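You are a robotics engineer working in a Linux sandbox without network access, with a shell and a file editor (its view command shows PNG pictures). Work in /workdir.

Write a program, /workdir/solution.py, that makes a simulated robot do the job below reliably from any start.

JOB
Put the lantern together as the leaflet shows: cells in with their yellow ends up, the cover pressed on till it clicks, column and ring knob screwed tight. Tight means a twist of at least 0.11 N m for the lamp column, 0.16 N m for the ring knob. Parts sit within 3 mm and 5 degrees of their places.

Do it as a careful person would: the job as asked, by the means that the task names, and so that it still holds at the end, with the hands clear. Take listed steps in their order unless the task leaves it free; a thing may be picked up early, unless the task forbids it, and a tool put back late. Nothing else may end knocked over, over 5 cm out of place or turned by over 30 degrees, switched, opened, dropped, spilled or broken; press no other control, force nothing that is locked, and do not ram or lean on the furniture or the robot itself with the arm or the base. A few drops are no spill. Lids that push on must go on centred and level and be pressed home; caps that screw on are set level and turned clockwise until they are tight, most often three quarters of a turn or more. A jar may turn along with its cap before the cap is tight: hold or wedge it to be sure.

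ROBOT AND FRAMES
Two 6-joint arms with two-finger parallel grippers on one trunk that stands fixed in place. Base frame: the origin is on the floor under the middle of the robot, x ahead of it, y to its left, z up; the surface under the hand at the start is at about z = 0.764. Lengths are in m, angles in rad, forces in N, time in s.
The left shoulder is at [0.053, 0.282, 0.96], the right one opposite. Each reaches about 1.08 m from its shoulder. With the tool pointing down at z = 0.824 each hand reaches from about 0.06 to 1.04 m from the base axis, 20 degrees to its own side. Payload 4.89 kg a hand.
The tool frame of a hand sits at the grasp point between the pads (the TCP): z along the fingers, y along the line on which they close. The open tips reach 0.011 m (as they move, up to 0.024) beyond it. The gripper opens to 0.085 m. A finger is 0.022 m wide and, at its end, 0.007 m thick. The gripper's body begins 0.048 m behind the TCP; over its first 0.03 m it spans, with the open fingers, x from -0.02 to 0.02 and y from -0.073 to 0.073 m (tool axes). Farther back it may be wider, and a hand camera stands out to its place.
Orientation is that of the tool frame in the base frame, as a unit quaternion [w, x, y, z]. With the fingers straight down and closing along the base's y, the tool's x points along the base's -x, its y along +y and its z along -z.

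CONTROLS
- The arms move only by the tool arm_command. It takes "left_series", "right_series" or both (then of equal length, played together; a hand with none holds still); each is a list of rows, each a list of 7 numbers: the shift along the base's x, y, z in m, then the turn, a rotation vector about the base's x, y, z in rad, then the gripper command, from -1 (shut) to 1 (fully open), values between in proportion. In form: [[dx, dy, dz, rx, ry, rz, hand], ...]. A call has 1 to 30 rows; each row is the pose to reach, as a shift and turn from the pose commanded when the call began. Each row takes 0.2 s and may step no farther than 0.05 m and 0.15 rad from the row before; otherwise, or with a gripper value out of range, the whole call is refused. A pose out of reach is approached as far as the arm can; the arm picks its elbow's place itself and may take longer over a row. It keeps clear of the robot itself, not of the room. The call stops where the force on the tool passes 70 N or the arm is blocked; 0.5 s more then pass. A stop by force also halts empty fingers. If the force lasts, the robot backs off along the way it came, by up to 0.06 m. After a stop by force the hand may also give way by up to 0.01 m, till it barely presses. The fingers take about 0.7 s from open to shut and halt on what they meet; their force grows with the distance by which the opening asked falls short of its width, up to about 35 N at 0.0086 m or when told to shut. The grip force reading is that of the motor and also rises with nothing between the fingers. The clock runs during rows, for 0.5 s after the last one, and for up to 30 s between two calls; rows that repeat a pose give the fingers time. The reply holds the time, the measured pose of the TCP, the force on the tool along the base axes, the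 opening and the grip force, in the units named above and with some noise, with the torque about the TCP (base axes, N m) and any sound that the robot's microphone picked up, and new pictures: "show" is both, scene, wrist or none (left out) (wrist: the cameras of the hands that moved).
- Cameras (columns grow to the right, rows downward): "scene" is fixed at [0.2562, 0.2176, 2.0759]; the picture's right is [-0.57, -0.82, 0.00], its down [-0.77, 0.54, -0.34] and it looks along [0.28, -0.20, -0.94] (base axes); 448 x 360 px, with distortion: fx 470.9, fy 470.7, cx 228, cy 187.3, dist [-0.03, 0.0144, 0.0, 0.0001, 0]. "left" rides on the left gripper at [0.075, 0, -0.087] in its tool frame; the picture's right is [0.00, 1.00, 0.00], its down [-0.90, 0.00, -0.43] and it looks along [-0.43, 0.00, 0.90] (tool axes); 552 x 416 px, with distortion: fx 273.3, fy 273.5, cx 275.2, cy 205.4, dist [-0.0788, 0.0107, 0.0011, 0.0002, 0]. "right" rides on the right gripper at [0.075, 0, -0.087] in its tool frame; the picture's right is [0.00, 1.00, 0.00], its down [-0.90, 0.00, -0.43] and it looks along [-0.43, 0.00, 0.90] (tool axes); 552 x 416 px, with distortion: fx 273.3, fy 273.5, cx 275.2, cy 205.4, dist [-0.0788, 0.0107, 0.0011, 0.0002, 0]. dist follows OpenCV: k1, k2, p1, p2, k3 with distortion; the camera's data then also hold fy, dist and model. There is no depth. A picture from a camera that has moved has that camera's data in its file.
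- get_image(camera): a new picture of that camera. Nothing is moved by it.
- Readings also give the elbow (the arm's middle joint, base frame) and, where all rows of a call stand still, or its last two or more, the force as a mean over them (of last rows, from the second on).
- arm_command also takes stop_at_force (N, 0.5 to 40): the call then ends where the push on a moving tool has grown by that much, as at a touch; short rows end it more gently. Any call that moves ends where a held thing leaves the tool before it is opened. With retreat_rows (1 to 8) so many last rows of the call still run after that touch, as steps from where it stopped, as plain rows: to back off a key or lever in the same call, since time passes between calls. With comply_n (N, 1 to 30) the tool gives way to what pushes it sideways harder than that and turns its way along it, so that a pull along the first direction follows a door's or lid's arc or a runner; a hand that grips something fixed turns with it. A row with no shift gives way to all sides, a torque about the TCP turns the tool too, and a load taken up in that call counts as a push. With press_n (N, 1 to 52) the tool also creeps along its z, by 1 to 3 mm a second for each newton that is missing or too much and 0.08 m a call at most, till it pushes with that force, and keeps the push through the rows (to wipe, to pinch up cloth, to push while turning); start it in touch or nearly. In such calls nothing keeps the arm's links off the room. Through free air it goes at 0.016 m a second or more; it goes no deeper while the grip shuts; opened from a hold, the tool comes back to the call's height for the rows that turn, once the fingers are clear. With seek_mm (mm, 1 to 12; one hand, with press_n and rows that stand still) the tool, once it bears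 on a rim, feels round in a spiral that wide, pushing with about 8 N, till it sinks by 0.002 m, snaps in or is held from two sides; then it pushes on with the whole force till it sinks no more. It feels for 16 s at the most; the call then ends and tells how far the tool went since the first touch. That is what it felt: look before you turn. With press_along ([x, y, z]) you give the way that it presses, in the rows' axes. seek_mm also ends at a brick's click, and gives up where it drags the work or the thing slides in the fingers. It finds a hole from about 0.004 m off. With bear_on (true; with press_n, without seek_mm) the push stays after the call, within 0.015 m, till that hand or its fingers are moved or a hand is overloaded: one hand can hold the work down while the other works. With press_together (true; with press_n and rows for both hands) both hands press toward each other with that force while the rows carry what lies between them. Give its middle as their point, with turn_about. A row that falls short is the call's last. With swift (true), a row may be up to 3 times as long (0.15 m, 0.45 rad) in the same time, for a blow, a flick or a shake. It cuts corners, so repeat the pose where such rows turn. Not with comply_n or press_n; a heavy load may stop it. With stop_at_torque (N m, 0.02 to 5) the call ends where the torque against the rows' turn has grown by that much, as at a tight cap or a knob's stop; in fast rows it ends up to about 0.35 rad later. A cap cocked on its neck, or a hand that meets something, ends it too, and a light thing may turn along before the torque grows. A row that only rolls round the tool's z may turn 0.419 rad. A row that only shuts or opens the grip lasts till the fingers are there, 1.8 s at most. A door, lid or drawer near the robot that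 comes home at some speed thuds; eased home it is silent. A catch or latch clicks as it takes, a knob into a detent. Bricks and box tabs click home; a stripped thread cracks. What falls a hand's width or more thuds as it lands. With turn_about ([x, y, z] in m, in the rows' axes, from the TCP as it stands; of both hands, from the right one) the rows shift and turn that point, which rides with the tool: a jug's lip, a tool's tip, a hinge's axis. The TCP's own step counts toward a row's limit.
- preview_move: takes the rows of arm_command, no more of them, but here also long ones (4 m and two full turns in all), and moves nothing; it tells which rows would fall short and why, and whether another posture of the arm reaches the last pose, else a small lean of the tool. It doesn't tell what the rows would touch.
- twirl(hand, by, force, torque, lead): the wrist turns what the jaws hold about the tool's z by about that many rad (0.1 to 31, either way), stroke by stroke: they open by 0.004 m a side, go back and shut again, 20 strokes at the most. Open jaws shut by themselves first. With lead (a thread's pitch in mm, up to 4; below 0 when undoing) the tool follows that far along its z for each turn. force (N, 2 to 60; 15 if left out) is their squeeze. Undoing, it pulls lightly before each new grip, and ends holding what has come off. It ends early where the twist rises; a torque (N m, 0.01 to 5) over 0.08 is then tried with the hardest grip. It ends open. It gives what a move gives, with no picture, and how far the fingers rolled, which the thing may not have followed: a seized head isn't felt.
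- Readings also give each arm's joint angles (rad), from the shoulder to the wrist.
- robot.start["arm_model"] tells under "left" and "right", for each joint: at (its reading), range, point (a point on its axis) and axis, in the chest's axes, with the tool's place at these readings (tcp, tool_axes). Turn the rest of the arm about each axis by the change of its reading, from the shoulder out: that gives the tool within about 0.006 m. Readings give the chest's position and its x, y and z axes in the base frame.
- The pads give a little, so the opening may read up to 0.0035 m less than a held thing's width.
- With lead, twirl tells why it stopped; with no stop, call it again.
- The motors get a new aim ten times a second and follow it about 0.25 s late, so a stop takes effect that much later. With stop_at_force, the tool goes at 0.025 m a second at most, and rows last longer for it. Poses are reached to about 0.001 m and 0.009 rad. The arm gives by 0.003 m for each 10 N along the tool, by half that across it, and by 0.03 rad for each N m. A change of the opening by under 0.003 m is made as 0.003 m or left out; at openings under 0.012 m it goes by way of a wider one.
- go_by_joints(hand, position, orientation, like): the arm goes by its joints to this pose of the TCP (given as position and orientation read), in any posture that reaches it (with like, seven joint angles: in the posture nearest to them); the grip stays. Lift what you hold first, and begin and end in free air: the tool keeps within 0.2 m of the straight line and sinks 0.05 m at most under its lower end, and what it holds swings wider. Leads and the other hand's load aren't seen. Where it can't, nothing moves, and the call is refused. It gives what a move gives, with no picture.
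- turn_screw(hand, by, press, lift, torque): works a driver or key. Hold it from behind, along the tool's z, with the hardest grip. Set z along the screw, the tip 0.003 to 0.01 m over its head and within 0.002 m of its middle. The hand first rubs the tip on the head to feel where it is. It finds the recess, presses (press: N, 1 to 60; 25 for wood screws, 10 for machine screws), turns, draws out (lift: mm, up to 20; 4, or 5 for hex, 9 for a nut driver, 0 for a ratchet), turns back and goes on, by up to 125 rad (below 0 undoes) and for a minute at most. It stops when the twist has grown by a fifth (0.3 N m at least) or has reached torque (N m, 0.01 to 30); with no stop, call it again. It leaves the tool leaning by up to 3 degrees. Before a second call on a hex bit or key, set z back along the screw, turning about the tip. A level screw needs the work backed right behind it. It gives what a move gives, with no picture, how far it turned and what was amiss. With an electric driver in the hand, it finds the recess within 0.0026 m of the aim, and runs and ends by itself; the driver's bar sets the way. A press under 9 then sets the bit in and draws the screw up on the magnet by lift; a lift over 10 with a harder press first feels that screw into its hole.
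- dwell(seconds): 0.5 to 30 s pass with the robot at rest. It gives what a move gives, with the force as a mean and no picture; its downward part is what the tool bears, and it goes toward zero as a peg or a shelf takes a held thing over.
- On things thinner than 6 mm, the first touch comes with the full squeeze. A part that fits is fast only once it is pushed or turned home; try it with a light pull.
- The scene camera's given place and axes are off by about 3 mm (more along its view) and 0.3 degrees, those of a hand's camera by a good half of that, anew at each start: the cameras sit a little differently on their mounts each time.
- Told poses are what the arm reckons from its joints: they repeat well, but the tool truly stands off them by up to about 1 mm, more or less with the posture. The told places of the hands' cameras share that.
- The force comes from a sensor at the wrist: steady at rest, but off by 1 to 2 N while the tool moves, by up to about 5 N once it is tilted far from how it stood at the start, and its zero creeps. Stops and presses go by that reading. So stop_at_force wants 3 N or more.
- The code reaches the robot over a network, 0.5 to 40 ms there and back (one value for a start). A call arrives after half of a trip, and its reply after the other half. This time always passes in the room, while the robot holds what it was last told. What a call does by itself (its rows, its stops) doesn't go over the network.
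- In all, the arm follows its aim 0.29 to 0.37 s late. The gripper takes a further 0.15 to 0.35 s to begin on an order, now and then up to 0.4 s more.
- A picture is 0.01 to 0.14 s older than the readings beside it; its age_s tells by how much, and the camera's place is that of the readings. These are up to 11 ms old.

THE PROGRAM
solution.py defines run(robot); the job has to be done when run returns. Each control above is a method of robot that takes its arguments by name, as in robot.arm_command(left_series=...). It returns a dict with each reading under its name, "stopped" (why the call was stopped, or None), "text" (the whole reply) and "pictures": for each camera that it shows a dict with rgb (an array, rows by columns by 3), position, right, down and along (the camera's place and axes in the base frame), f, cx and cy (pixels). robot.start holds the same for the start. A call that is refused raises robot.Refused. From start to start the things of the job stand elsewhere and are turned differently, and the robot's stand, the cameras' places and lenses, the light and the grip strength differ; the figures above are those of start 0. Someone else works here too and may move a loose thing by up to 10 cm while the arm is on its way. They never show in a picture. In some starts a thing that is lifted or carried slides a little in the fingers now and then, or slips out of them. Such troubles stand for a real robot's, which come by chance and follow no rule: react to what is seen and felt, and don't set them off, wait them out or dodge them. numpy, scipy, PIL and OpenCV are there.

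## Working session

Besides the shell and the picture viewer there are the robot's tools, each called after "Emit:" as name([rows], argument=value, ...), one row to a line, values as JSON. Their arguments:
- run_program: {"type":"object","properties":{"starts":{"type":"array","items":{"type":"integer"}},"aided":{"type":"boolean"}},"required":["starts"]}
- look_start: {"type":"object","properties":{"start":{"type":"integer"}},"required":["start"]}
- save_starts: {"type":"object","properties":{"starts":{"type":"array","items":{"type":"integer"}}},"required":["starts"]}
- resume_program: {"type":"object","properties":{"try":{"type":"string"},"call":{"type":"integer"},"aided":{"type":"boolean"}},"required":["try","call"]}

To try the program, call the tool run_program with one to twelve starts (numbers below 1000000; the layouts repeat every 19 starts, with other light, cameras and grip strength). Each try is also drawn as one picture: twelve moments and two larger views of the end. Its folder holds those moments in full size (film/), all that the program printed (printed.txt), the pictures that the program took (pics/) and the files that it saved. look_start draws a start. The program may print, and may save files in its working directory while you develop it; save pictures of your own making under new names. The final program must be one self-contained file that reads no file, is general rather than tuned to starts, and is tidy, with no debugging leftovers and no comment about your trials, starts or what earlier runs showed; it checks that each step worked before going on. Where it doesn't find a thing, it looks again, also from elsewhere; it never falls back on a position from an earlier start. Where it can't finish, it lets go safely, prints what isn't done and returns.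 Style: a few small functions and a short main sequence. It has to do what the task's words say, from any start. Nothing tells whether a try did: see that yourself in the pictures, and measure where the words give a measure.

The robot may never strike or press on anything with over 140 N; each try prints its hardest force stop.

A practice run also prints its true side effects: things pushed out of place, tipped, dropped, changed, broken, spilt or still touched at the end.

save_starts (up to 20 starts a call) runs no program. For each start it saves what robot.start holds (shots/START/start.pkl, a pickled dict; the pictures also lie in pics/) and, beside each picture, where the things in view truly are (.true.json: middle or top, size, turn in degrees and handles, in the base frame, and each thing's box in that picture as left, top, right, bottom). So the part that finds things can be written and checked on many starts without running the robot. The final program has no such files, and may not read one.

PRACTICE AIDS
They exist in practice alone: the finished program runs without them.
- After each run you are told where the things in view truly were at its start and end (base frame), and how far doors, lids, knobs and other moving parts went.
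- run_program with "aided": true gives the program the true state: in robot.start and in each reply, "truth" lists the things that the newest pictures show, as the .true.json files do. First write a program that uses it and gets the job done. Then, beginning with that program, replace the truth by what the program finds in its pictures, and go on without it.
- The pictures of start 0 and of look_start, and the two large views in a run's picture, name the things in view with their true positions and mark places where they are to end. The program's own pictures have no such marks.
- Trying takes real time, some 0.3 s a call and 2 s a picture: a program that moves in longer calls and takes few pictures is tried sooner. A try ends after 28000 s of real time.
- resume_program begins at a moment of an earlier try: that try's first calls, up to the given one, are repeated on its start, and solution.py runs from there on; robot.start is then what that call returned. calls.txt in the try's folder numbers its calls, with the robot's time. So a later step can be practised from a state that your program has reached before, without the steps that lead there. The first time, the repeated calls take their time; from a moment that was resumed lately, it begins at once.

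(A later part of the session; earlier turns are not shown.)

View /workdir/tmp/a.png

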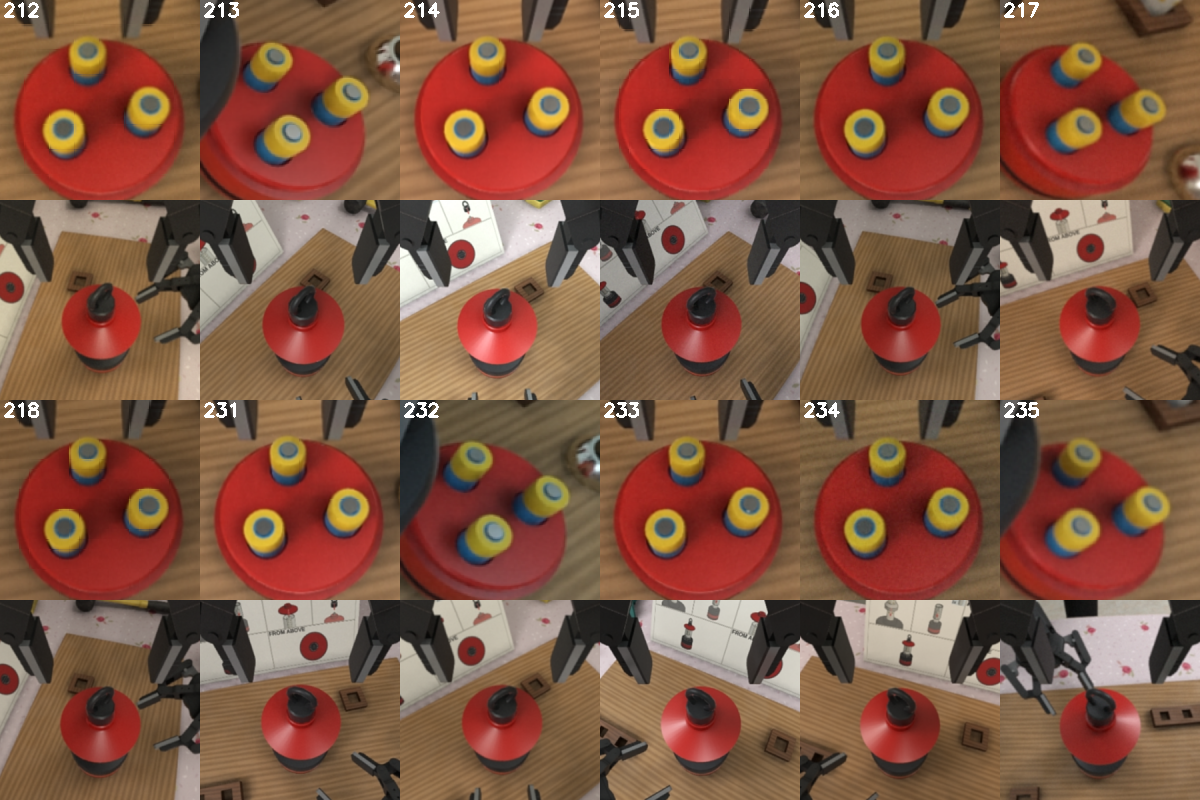

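Emit:
run_program(starts=[1007,20312,33333,48271,150001,271828,314159,424242,577215,693147,808080,999983])

```text
start 1007: the program ran to its end; ended at 729 s after 344 calls; force stops 0; side effects: none; picture: runs/038_start1007/film.png
truly, at the start (base frame, m): rechargeable cell middle [0.655, 0.222, 0.804], turned -17.0 degrees; rechargeable cell middle [0.492, -0.015, 0.773], turned 89.0 degrees; rechargeable cell middle [0.476, 0.144, 0.773], turned 89.0 degrees; reflector cone middle [0.601, -0.188, 0.781], turned 16.0 degrees; lantern globe middle [0.77, -0.302, 0.819], turned -84.0 degrees; lantern hood middle [0.586, -0.284, 0.785], turned -77.0 degrees; battery cover middle [0.782, 0.173, 0.802], turned -64.0 degrees; lamp column middle [0.763, -0.17, 0.829], turned -90.0 degrees; ring knob middle [0.818, -0.199, 0.786], turned -32.0 degrees; lantern base middle [0.683, -0.03, 0.796], turned -90.0 degrees; lantern parts board middle [0.693, -0.03, 0.776], turned -90.0 degrees
truly, at the end (base frame, m): reflector cone middle [0.684, -0.031, 0.87], turned 18.0 degrees; lantern globe middle [0.685, -0.031, 0.897], turned -72.0 degrees; lantern hood middle [0.684, -0.031, 0.951], turned -63.0 degrees; battery cover middle [0.684, -0.031, 0.843], turned -91.0 degrees; lamp column middle [0.684, -0.031, 0.919], turned -95.0 degrees; ring knob middle [0.684, -0.031, 0.986], turned 87.0 degrees; right tool box catch middle [0.688, -0.677, 0.896], turned to 0.0 degrees (shut 0.0, open 100.0); yellow t-shirt middle [0.412, -0.8, 0.786], its own corners (two of the hem, then the upper outer ends) [[0.361, -0.823, 0.767], [0.416, -0.794, 0.766], [0.444, -0.862, 0.765], [0.368, -0.685, 0.765]], the middle of its top edge [0.457, -0.765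, 0.766], 22% lying open
truly, parts that move: right tool box catch turns from 0 (shut) to 100 (open) degrees: 0 at the start, 0 to 0 on the way, 0 at the end; spray bottle trigger turns from 0 (shut) to 20 (open) degrees: -0 at the start, -0 to -0 on the way, -0 at the end; left tool box catch turns from 0 (shut) to 100 (open) degrees: 0 at the start, 0 to 0 on the way, 0 at the end
The lantern is together.

start 20312: the program ran to its end; ended at 678 s after 306 calls; force stops 0; side effects: none; picture: runs/038_start20312/film.png
truly, at the start (base frame, m): rechargeable cell middle [0.791, 0.295, 0.804], turned -34.0 degrees; rechargeable cell middle [0.649, 0.115, 0.804], turned 75.0 degrees; rechargeable cell middle [0.772, 0.221, 0.804], turned 48.0 degrees; reflector cone middle [0.675, -0.08, 0.781], turned -90.0 degrees; lantern globe middle [0.857, -0.185, 0.819], turned -177.0 degrees; lantern hood middle [0.634, -0.205, 0.785], turned -110.0 degrees; battery cover middle [0.89, 0.21, 0.802], turned -109.0 degrees; lamp column middle [0.863, -0.12, 0.829], turned -90.0 degrees; ring knob middle [0.936, -0.132, 0.786], turned -3.0 degrees; blue cloth middle [0.95, 0.495, 0.776], its own corners [[0.905, 0.543, 0.767], [0.901, 0.534, 0.773], [0.885, 0.524, 0.773], [0.903, 0.542, 0.785]], 29% lying open; white side panel middle [0.902, 0.757, 0.871], turned -77.0 degrees
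truly, at the end (base frame, m): reflector cone middle [0.783, 0.021, 0.87], turned -30.0 degrees; lantern globe middle [0.783, 0.021, 0.897], turned -165.0 degrees; lantern hood middle [0.783, 0.021, 0.951], turned -84.0 degrees; battery cover middle [0.783, 0.02, 0.843], turned -131.0 degrees; lamp column middle [0.783, 0.02, 0.919], turned -151.0 degrees; ring knob middle [0.783, 0.02, 0.986], turned 60.0 degrees; yellow t-shirt middle [0.512, -0.75, 0.786], its own corners (two of the hem, then the upper outer ends) [[0.461, -0.773, 0.767], [0.516, -0.744, 0.766], [0.544, -0.812, 0.765], [0.468, -0.635, 0.765]], the middle of its top edge [0.557, -0.715, 0.766], 22% lying open
truly, parts that move: right tool box catch turns from 0 (shut) to 100 (open) degrees: 0 at the start, 0 to 0 on the way, 0 at the end; tool box lid turns from 0 (shut) to 105 (open) degrees: -0 at the start, -0 to -0 on the way, -0 at the end; left tool box catch turns from 0 (shut) to 100 (open) degrees: 0 at the start, 0 to 0 on the way, 0 at the end
The lantern is together.

start 33333: the program ran to its end; ended at 695 s after 348 calls; force stops 0; side effects: none; picture: runs/038_start33333/film.png
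truly, at the start (base frame, m): rechargeable cell middle [0.796, 0.364, 0.773], turned 0.0 degrees; rechargeable cell middle [0.681, 0.163, 0.804], turned 51.0 degrees; rechargeable cell middle [0.647, 0.201, 0.804], turned 20.0 degrees; reflector cone middle [0.691, -0.099, 0.781], turned -70.0 degrees; lantern globe middle [0.849, -0.198, 0.819], turned -56.0 degrees; lantern hood middle [0.701, -0.203, 0.785], turned -36.0 degrees; battery cover middle [0.894, 0.269, 0.802], turned -46.0 degrees; lamp column middle [0.863, -0.12, 0.829], turned -90.0 degrees; ring knob middle [0.851, 0.161, 0.786], turned 30.0 degrees; lantern base middle [0.783, 0.02, 0.796], turned -90.0 degrees; lantern parts board middle [0.793, 0.02, 0.776], turned -90.0 degrees
truly, at the end (base frame, m): reflector cone middle [0.783, 0.021, 0.87], turned -87.0 degrees; lantern globe middle [0.783, 0.021, 0.897], turned -26.0 degrees; lantern hood middle [0.783, 0.022, 0.951], turned -32.0 degrees; battery cover middle [0.783, 0.021, 0.843], turned -70.0 degrees; lamp column middle [0.783, 0.021, 0.919], turned -120.0 degrees; ring knob middle [0.783, 0.021, 0.986], turned -131.0 degrees; yellow t-shirt middle [0.512, -0.75, 0.786], its own corners (two of the hem, then the upper outer ends) [[0.461, -0.773, 0.767], [0.516, -0.744, 0.766], [0.544, -0.812, 0.765], [0.468, -0.635, 0.765]], the middle of its top edge [0.557, -0.715, 0.766], 22% lying open
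truly, parts that move: right tool box catch turns from 0 (shut) to 100 (open) degrees: 0 at the start, 0 to 0 on the way, 0 at the end; tool box lid turns from 0 (shut) to 105 (open) degrees: -0 at the start, -0 to -0 on the way, -0 at the end; left tool box catch turns from 0 (shut) to 100 (open) degrees: 0 at the start, 0 to 0 on the way, 0 at the end
The lantern is together.

start 48271: the program ran to its end; ended at 738 s after 367 calls; force stops 0; side effects: none; picture: runs/038_start48271/film.png
truly, at the start (base frame, m): rechargeable cell middle [0.56, 0.326, 0.804], turned 56.0 degrees; rechargeable cell middle [0.594, 0.052, 0.804], turned -40.0 degrees; rechargeable cell middle [0.49, 0.162, 0.773], turned -88.0 degrees; reflector cone middle [0.561, -0.079, 0.781], turned 24.0 degrees; lantern globe middle [0.645, -0.045, 0.819], turned -153.0 degrees; lantern hood middle [0.589, -0.234, 0.784], turned 49.0 degrees; battery cover middle [0.704, 0.192, 0.802], turned -75.0 degrees; lamp column middle [0.763, -0.07, 0.829], turned -90.0 degrees; ring knob middle [0.813, -0.053, 0.786], turned -168.0 degrees; lantern base middle [0.683, 0.07, 0.796], turned -90.0 degrees; lantern parts board middle [0.693, 0.07, 0.776], turned -90.0 degrees
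truly, at the end (base frame, m): reflector cone middle [0.682, 0.068, 0.87], turned 8.0 degrees; lantern globe middle [0.682, 0.068, 0.897], turned -150.0 degrees; lantern hood middle [0.682, 0.069, 0.951], turned 72.0 degrees; battery cover middle [0.682, 0.068, 0.843], turned -89.0 degrees; lamp column middle [0.682, 0.068, 0.919], turned -74.0 degrees; ring knob middle [0.682, 0.068, 0.986], turned 105.0 degrees; right tool box catch middle [0.688, -0.577, 0.896], turned to 0.0 degrees (shut 0.0, open 100.0); yellow t-shirt middle [0.412, -0.7, 0.786], its own corners (two of the hem, then the upper outer ends) [[0.361, -0.723, 0.767], [0.416, -0.694, 0.766], [0.444, -0.762, 0.765], [0.368, -0.585, 0.765]], the middle of its top edge [0.457, -0.665, 0.766], 22% lying open
truly, parts that move: right tool box catch turns from 0 (shut) to 100 (open) degrees: 0 at the start, 0 to 0 on the way, 0 at the end; tool box lid turns from 0 (shut) to 105 (open) degrees: -0 at the start, -0 to -0 on the way, -0 at the end; spray bottle trigger turns from 0 (shut) to 20 (open) degrees: -0 at the start, -0 to -0 on the way, -0 at the end; left tool box catch turns from 0 (shut) to 100 (open) degrees: 0 at the start, 0 to 0 on the way, 0 at the end
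The lantern is together.

start 150001: the program ran to its end; ended at 862 s after 448 calls; force stops 0; side effects: none; picture: runs/038_start150001/film.png
truly, at the start (base frame, m): rechargeable cell middle [0.663, 0.252, 0.804], turned 47.0 degrees; rechargeable cell middle [0.669, 0.126, 0.804], turned 111.0 degrees; rechargeable cell middle [0.492, 0.019, 0.773], turned 89.0 degrees; reflector cone middle [0.57, -0.136, 0.781], turned -101.0 degrees; lantern globe middle [0.574, -0.042, 0.819], turned 93.0 degrees; lantern hood middle [0.733, -0.246, 0.785], turned 110.0 degrees; battery cover middle [0.781, 0.182, 0.802], turned 144.0 degrees; lamp column middle [0.763, -0.12, 0.829], turned -90.0 degrees; ring knob middle [0.818, 0.063, 0.786], turned -69.0 degrees; lantern base middle [0.683, 0.02, 0.796], turned -90.0 degrees; lantern parts board middle [0.693, 0.02, 0.776], turned -90.0 degrees
truly, at the end (base frame, m): reflector cone middle [0.684, 0.02, 0.87], turned -131.0 degrees; lantern globe middle [0.684, 0.021, 0.897], turned 97.0 degrees; lantern hood middle [0.684, 0.021, 0.951], turned 122.0 degrees; battery cover middle [0.684, 0.02, 0.843], turned 131.0 degrees; lamp column middle [0.684, 0.02, 0.919], turned -73.0 degrees; ring knob middle [0.684, 0.02, 0.986], turned 173.0 degrees; right tool box catch middle [0.688, -0.627, 0.896], turned to 0.0 degrees (shut 0.0, open 100.0); yellow t-shirt middle [0.412, -0.75, 0.786], its own corners (two of the hem, then the upper outer ends) [[0.361, -0.773, 0.767], [0.416, -0.744, 0.766], [0.444, -0.812, 0.765], [0.368, -0.635, 0.765]], the middle of its top edge [0.457, -0.715, 0.766], 22% lying open
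truly, parts that move: right tool box catch turns from 0 (shut) to 100 (open) degrees: 0 at the start, 0 to 0 on the way, 0 at the end; left tool box catch turns from 0 (shut) to 100 (open) degrees: 0 at the start, 0 to 0 on the way, 0 at the end; tool box lid turns from 0 (shut) to 105 (open) degrees: -0 at the start, -0 to -0 on the way, -0 at the end; spray bottle trigger turns from 0 (shut) to 20 (open) degrees: -0 at the start, -0 to -0 on the way, -0 at the end
Trouble with the cell: the cell slipped out of the fingers.
Trouble with the cover: the cover is no longer where it was.
Trouble with the knob: the knob slipped out of the fingers.
The lantern is together.

start 271828: the program ran to its end; ended at 765 s after 379 calls; force stops 0; side effects: none; picture: runs/038_start271828/film.png
truly, at the start (base frame, m): rechargeable cell middle [0.666, 0.41, 0.773], turned 1.0 degrees; rechargeable cell middle [0.666, 0.135, 0.804], turned -30.0 degrees; rechargeable cell middle [0.759, 0.151, 0.804], turned 68.0 degrees; reflector cone middle [0.632, -0.06, 0.781], turned -32.0 degrees; lantern globe middle [0.756, -0.08, 0.819], turned 76.0 degrees; lantern hood middle [0.738, -0.239, 0.784], turned -122.0 degrees; battery cover middle [0.797, 0.313, 0.802], turned 150.0 degrees; lamp column middle [0.863, -0.07, 0.829], turned -90.0 degrees; ring knob middle [0.928, -0.113, 0.786], turned 58.0 degrees; lantern base middle [0.783, 0.07, 0.796], turned -90.0 degrees
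truly, at the end (base frame, m): reflector cone middle [0.783, 0.07, 0.87], turned -49.0 degrees; lantern globe middle [0.783, 0.069, 0.897], turned 90.0 degrees; lantern hood middle [0.783, 0.069, 0.951], turned -103.0 degrees; battery cover middle [0.783, 0.069, 0.843], turned 129.0 degrees; lamp column middle [0.783, 0.069, 0.919], turned -75.0 degrees; ring knob middle [0.783, 0.069, 0.986], turned 41.0 degrees; yellow t-shirt middle [0.512, -0.7, 0.786], its own corners (two of the hem, then the upper outer ends) [[0.461, -0.723, 0.767], [0.516, -0.694, 0.766], [0.544, -0.762, 0.765], [0.468, -0.585, 0.765]], the middle of its top edge [0.557, -0.665, 0.766], 22% lying open; right tool box catch middle [0.788, -0.577, 0.896], turned to 0.0 degrees (shut 0.0, open 100.0)
truly, parts that move: right tool box catch turns from 0 (shut) to 100 (open) degrees: 0 at the start, 0 to 0 on the way, 0 at the end; left tool box catch turns from 0 (shut) to 100 (open) degrees: 0 at the start, 0 to 0 on the way, 0 at the end; tool box lid turns from 0 (shut) to 105 (open) degrees: -0 at the start, -0 to -0 on the way, -0 at the end
The lantern is together.

start 314159: the program ran to its end; ended at 670 s after 328 calls; force stops 0; side effects: none; picture: runs/038_start314159/film.png
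truly, at the start (base frame, m): rechargeable cell middle [0.646, 0.217, 0.804], turned 169.0 degrees; rechargeable cell middle [0.641, 0.022, 0.804], turned -26.0 degrees; rechargeable cell middle [0.686, 0.101, 0.804], turned 38.0 degrees; reflector cone middle [0.635, -0.257, 0.781], turned -2.0 degrees; lantern globe middle [0.973, -0.307, 0.817], turned 90.0 degrees; lantern hood middle [0.707, -0.36, 0.785], turned 69.0 degrees; battery cover middle [0.897, 0.122, 0.802], turned 45.0 degrees; lamp column middle [0.863, -0.22, 0.829], turned -90.0 degrees; ring knob middle [0.781, -0.258, 0.786], turned -169.0 degrees; lantern base middle [0.783, -0.08, 0.796], turned -90.0 degrees; lantern parts board middle [0.793, -0.08, 0.776], turned -90.0 degrees
truly, at the end (base frame, m): reflector cone middle [0.785, -0.082, 0.87], turned -32.0 degrees; lantern globe middle [0.785, -0.081, 0.897], turned 105.0 degrees; lantern hood middle [0.785, -0.082, 0.951], turned 91.0 degrees; battery cover middle [0.784, -0.082, 0.843], turned 27.0 degrees; lamp column middle [0.784, -0.082, 0.919], turned -74.0 degrees; ring knob middle [0.784, -0.082, 0.986], turned 84.0 degrees
truly, parts that move: right tool box catch turns from 0 (shut) to 100 (open) degrees: 0 at the start, 0 to 0 on the way, 0 at the end
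The lantern is together.

start 424242: the program ran to its end; ended at 823 s after 419 calls; force stops 0; side effects: none; picture: runs/038_start424242/film.png
truly, at the start (base frame, m): rechargeable cell middle [0.776, 0.26, 0.804], turned -57.0 degrees; rechargeable cell middle [0.65, 0.066, 0.804], turned -141.0 degrees; rechargeable cell middle [0.676, 0.168, 0.804], turned -140.0 degrees; reflector cone middle [0.892, -0.298, 0.781], turned -82.0 degrees; lantern globe middle [0.614, -0.233, 0.817], turned -90.0 degrees; lantern hood middle [0.762, -0.157, 0.785], turned 1.0 degrees; battery cover middle [0.904, 0.069, 0.802], turned 174.0 degrees; lamp column middle [0.863, -0.17, 0.829], turned -90.0 degrees; ring knob middle [0.922, -0.055, 0.786], turned -54.0 degrees; lantern base middle [0.783, -0.03, 0.796], turned -90.0 degrees; lantern parts board middle [0.793, -0.03, 0.776], turned -90.0 degrees; blue cloth middle [0.95, 0.445, 0.776], its own corners [[0.905, 0.493, 0.767], [0.901, 0.484, 0.773], [0.885, 0.474, 0.773], [0.903, 0.492, 0.785]], 29% lying open
truly, at the end (base frame, m): reflector cone middle [0.785, -0.03, 0.87], turned -58.0 degrees; lantern globe middle [0.785, -0.03, 0.897], turned -75.0 degrees; lantern hood middle [0.785, -0.03, 0.951], turned -4.0 degrees; battery cover middle [0.785, -0.03, 0.843], turned 149.0 degrees; lamp column middle [0.785, -0.03, 0.919], turned -90.0 degrees; ring knob middle [0.785, -0.03, 0.986], turned 88.0 degrees
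truly, parts that move: right tool box catch turns from 0 (shut) to 100 (open) degrees: 0 at the start, 0 to 0 on the way, 0 at the end; spray bottle trigger turns from 0 (shut) to 20 (open) degrees: -0 at the start, -0 to -0 on the way, -0 at the end
Trouble with the cell: the cell slipped out of the fingers.
Trouble with the cone: the cone slipped out of the fingers.
Trouble with the cone: the cone is no longer where it was.
The lantern is together.

start 577215: the program ran to its end; ended at 726 s after 369 calls; force stops 0; side effects: none; picture: runs/038_start577215/film.png
truly, at the start (base frame, m): rechargeable cell middle [0.666, 0.41, 0.773], turned 1.0 degrees; rechargeable cell middle [0.666, 0.135, 0.804], turned -30.0 degrees; rechargeable cell middle [0.759, 0.151, 0.804], turned 68.0 degrees; reflector cone middle [0.632, -0.06, 0.781], turned -32.0 degrees; lantern globe middle [0.756, -0.08, 0.819], turned 76.0 degrees; lantern hood middle [0.738, -0.239, 0.784], turned -122.0 degrees; battery cover middle [0.797, 0.313, 0.802], turned 150.0 degrees; lamp column middle [0.863, -0.07, 0.829], turned -90.0 degrees; ring knob middle [0.928, -0.113, 0.786], turned 58.0 degrees; lantern base middle [0.783, 0.07, 0.796], turned -90.0 degrees; lantern parts board middle [0.793, 0.07, 0.776], turned -90.0 degrees
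truly, at the end (base frame, m): reflector cone middle [0.779, 0.071, 0.87], turned -53.0 degrees; lantern globe middle [0.78, 0.07, 0.897], turned 90.0 degrees; lantern hood middle [0.78, 0.07, 0.951], turned -107.0 degrees; battery cover middle [0.779, 0.07, 0.843], turned 125.0 degrees; lamp column middle [0.779, 0.07, 0.919], turned -79.0 degrees; ring knob middle [0.779, 0.07, 0.986], turned 43.0 degrees; yellow t-shirt middle [0.512, -0.7, 0.786], its own corners (two of the hem, then the upper outer ends) [[0.461, -0.723, 0.767], [0.516, -0.694, 0.766], [0.544, -0.762, 0.765], [0.468, -0.585, 0.765]], the middle of its top edge [0.557, -0.665, 0.766], 22% lying open; right tool box catch middle [0.788, -0.577, 0.896], turned to 0.0 degrees (shut 0.0, open 100.0)
truly, parts that move: tool box lid turns from 0 (shut) to 105 (open) degrees: -0 at the start, -0 to -0 on the way, -0 at the end; right tool box catch turns from 0 (shut) to 100 (open) degrees: 0 at the start, 0 to 0 on the way, 0 at the end
The lantern is together.

start 693147: the program ran to its end; ended at 693 s after 330 calls; force stops 0; side effects: none; picture: runs/038_start693147/film.png
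truly, at the start (base frame, m): rechargeable cell middle [0.605, 0.371, 0.773], turned 0.0 degrees; rechargeable cell middle [0.483, -0.02, 0.804], turned -155.0 degrees; rechargeable cell middle [0.527, 0.21, 0.804], turned -13.0 degrees; reflector cone middle [0.573, -0.075, 0.781], turned 139.0 degrees; lantern globe middle [0.796, -0.22, 0.819], turned -123.0 degrees; lantern hood middle [0.485, -0.232, 0.785], turned 33.0 degrees; battery cover middle [0.674, 0.135, 0.802], turned 81.0 degrees; lamp column middle [0.713, -0.12, 0.829], turned -90.0 degrees; ring knob middle [0.786, 0.234, 0.786], turned -151.0 degrees; lantern base middle [0.633, 0.02, 0.796], turned -90.0 degrees; lantern parts board middle [0.643, 0.02, 0.776], turned -90.0 degrees; blue cloth middle [0.8, 0.495, 0.776], its own corners [[0.755, 0.543, 0.767], [0.751, 0.534, 0.773], [0.735, 0.524, 0.773], [0.753, 0.542, 0.785]], 29% lying open; lantern leaflet middle [0.93, 0.05, 0.897], turned -90.0 degrees
truly, at the end (base frame, m): reflector cone middle [0.632, 0.02, 0.87], turned 124.0 degrees; lantern globe middle [0.632, 0.019, 0.897], turned -98.0 degrees; lantern hood middle [0.632, 0.02, 0.951], turned 53.0 degrees; battery cover middle [0.632, 0.02, 0.843], turned 59.0 degrees; ring knob middle [0.632, 0.02, 0.986], turned 50.0 degrees; right tool box catch middle [0.638, -0.627, 0.896], turned to 0.0 degrees (shut 0.0, open 100.0); yellow t-shirt middle [0.362, -0.75, 0.786], its own corners (two of the hem, then the upper outer ends) [[0.311, -0.773, 0.767], [0.366, -0.744, 0.766], [0.394, -0.812, 0.765], [0.318, -0.635, 0.765]], the middle of its top edge [0.407, -0.715, 0.766], 22% lying open
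truly, parts that move: right tool box catch turns from 0 (shut) to 100 (open) degrees: 0 at the start, 0 to 0 on the way, 0 at the end; left tool box catch turns from 0 (shut) to 100 (open) degrees: 0 at the start, 0 to 0 on the way, 0 at the end; tool box lid turns from 0 (shut) to 105 (open) degrees: -0 at the start, -0 to -0 on the way, -0 at the end
The lantern is together.

start 808080: the program ran to its end; ended at 859 s after 430 calls; force stops 0; side effects: none; picture: runs/038_start808080/film.png
truly, at the start (base frame, m): rechargeable cell middle [0.776, 0.26, 0.804], turned -57.0 degrees; rechargeable cell middle [0.65, 0.066, 0.804], turned -141.0 degrees; rechargeable cell middle [0.676, 0.168, 0.804], turned -140.0 degrees; reflector cone middle [0.892, -0.298, 0.781], turned -82.0 degrees; lantern globe middle [0.614, -0.233, 0.817], turned -90.0 degrees; lantern hood middle [0.762, -0.157, 0.785], turned 1.0 degrees; battery cover middle [0.904, 0.069, 0.802], turned 174.0 degrees; lamp column middle [0.863, -0.17, 0.829], turned -90.0 degrees; ring knob middle [0.922, -0.055, 0.786], turned -54.0 degrees; lantern base middle [0.783, -0.03, 0.796], turned -90.0 degrees
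truly, at the end (base frame, m): reflector cone middle [0.784, -0.029, 0.87], turned -37.0 degrees; lantern globe middle [0.784, -0.029, 0.897], turned -86.0 degrees; lantern hood middle [0.785, -0.029, 0.951], turned 10.0 degrees; battery cover middle [0.784, -0.029, 0.843], turned 160.0 degrees; lamp column middle [0.784, -0.029, 0.919], turned -88.0 degrees; ring knob middle [0.784, -0.029, 0.986], turned -93.0 degrees
truly, parts that move: right tool box catch turns from 0 (shut) to 100 (open) degrees: 0 at the start, 0 to 0 on the way, 0 at the end; spray bottle trigger turns from 0 (shut) to 20 (open) degrees: -0 at the start, -0 to -0 on the way, -0 at the end
Trouble with the cone: the cone is no longer where it was.
Trouble with the knob: the knob slipped out of the fingers.
The lantern is together.

start 999983: the program ran to its end; ended at 694 s after 350 calls; force stops 0; side effects: none; picture: runs/038_start999983/film.png
truly, at the start (base frame, m): rechargeable cell middle [0.646, 0.217, 0.804], turned 169.0 degrees; rechargeable cell middle [0.641, 0.022, 0.804], turned -26.0 degrees; rechargeable cell middle [0.686, 0.101, 0.804], turned 38.0 degrees; reflector cone middle [0.635, -0.257, 0.781], turned -2.0 degrees; lantern globe middle [0.973, -0.307, 0.817], turned 90.0 degrees; lantern hood middle [0.707, -0.36, 0.785], turned 69.0 degrees; battery cover middle [0.897, 0.122, 0.802], turned 45.0 degrees; lamp column middle [0.863, -0.22, 0.829], turned -90.0 degrees; ring knob middle [0.781, -0.258, 0.786], turned -169.0 degrees; lantern base middle [0.783, -0.08, 0.796], turned -90.0 degrees; lantern parts board middle [0.793, -0.08, 0.776], turned -90.0 degrees
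truly, at the end (base frame, m): reflector cone middle [0.787, -0.08, 0.87], turned -17.0 degrees; lantern globe middle [0.787, -0.08, 0.897], turned 106.0 degrees; lantern hood middle [0.787, -0.081, 0.951], turned 96.0 degrees; battery cover middle [0.787, -0.08, 0.843], turned 23.0 degrees; lamp column middle [0.787, -0.08, 0.919], turned -73.0 degrees; ring knob middle [0.787, -0.08, 0.986], turned 97.0 degrees
truly, parts that move: right tool box catch turns from 0 (shut) to 100 (open) degrees: 0 at the start, 0 to 0 on the way, 0 at the end
Trouble with the cell: the cell slipped out of the fingers.
The lantern is together.
```

```bash
cd /workdir
python dev/ends.py 038; md5sum solution.py runs/03[678]*/solution.py | cut -c1-32 | uniq -c; cat runs/03[678]*/printed.txt | sort | uniq -c; for k in slipped "no longer" "did not close"; do echo "$k: $(grep -l "$k" runs/03[678]*/printed.txt | wc -l) tries"; done
```

```text
     37 f8e0b203811a65a47ce6acf3b78befba
     36 The lantern is together.
      8 Trouble with the cell: the cell slipped out of the fingers.
      2 Trouble with the cone: the cone is no longer where it was.
      3 Trouble with the cone: the cone slipped out of the fingers.
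      5 Trouble with the cover: the cover is no longer where it was.
      1 Trouble with the globe: the globe is no longer where it was.
      1 Trouble with the knob: the fingers did not close on the knob.
      1 Trouble with the knob: the knob is no longer where it was.
      5 Trouble with the knob: the knob slipped out of the fingers.
slipped: 11 tries
no longer: 9 tries
did not close: 1 tries
```

View /workdir/tmp/a.png

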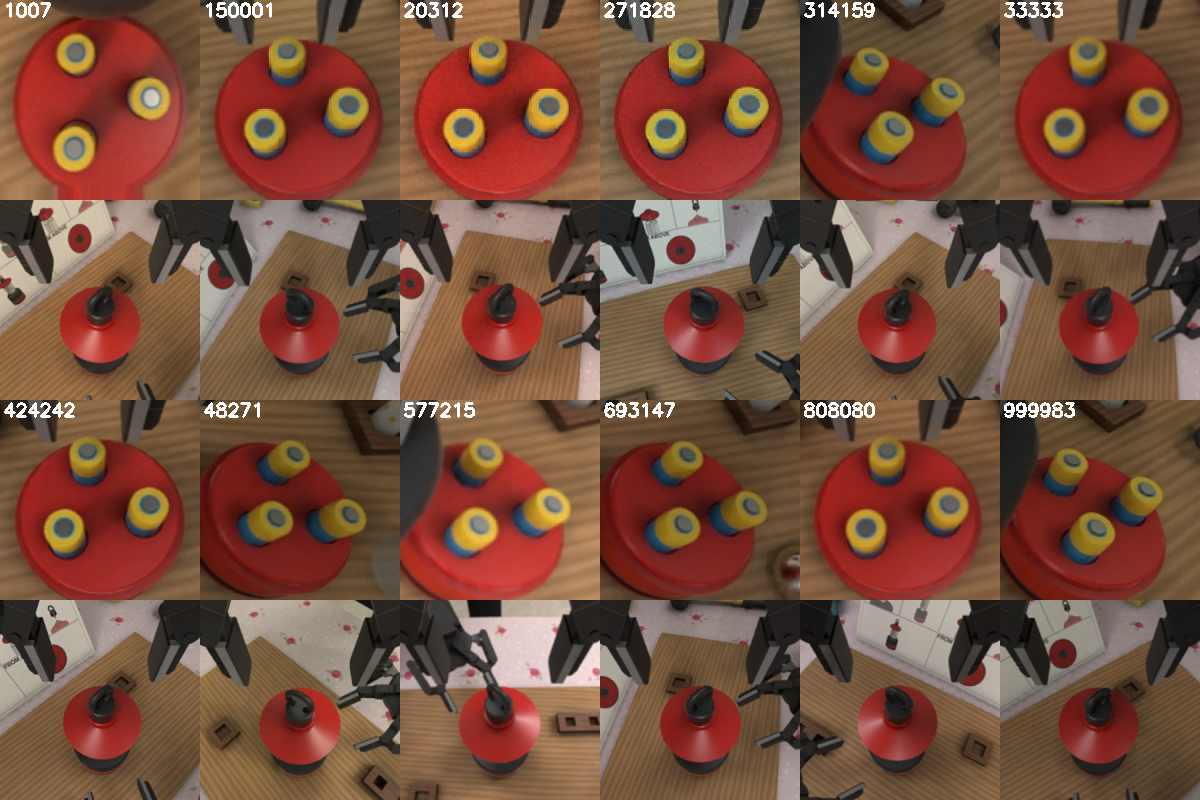

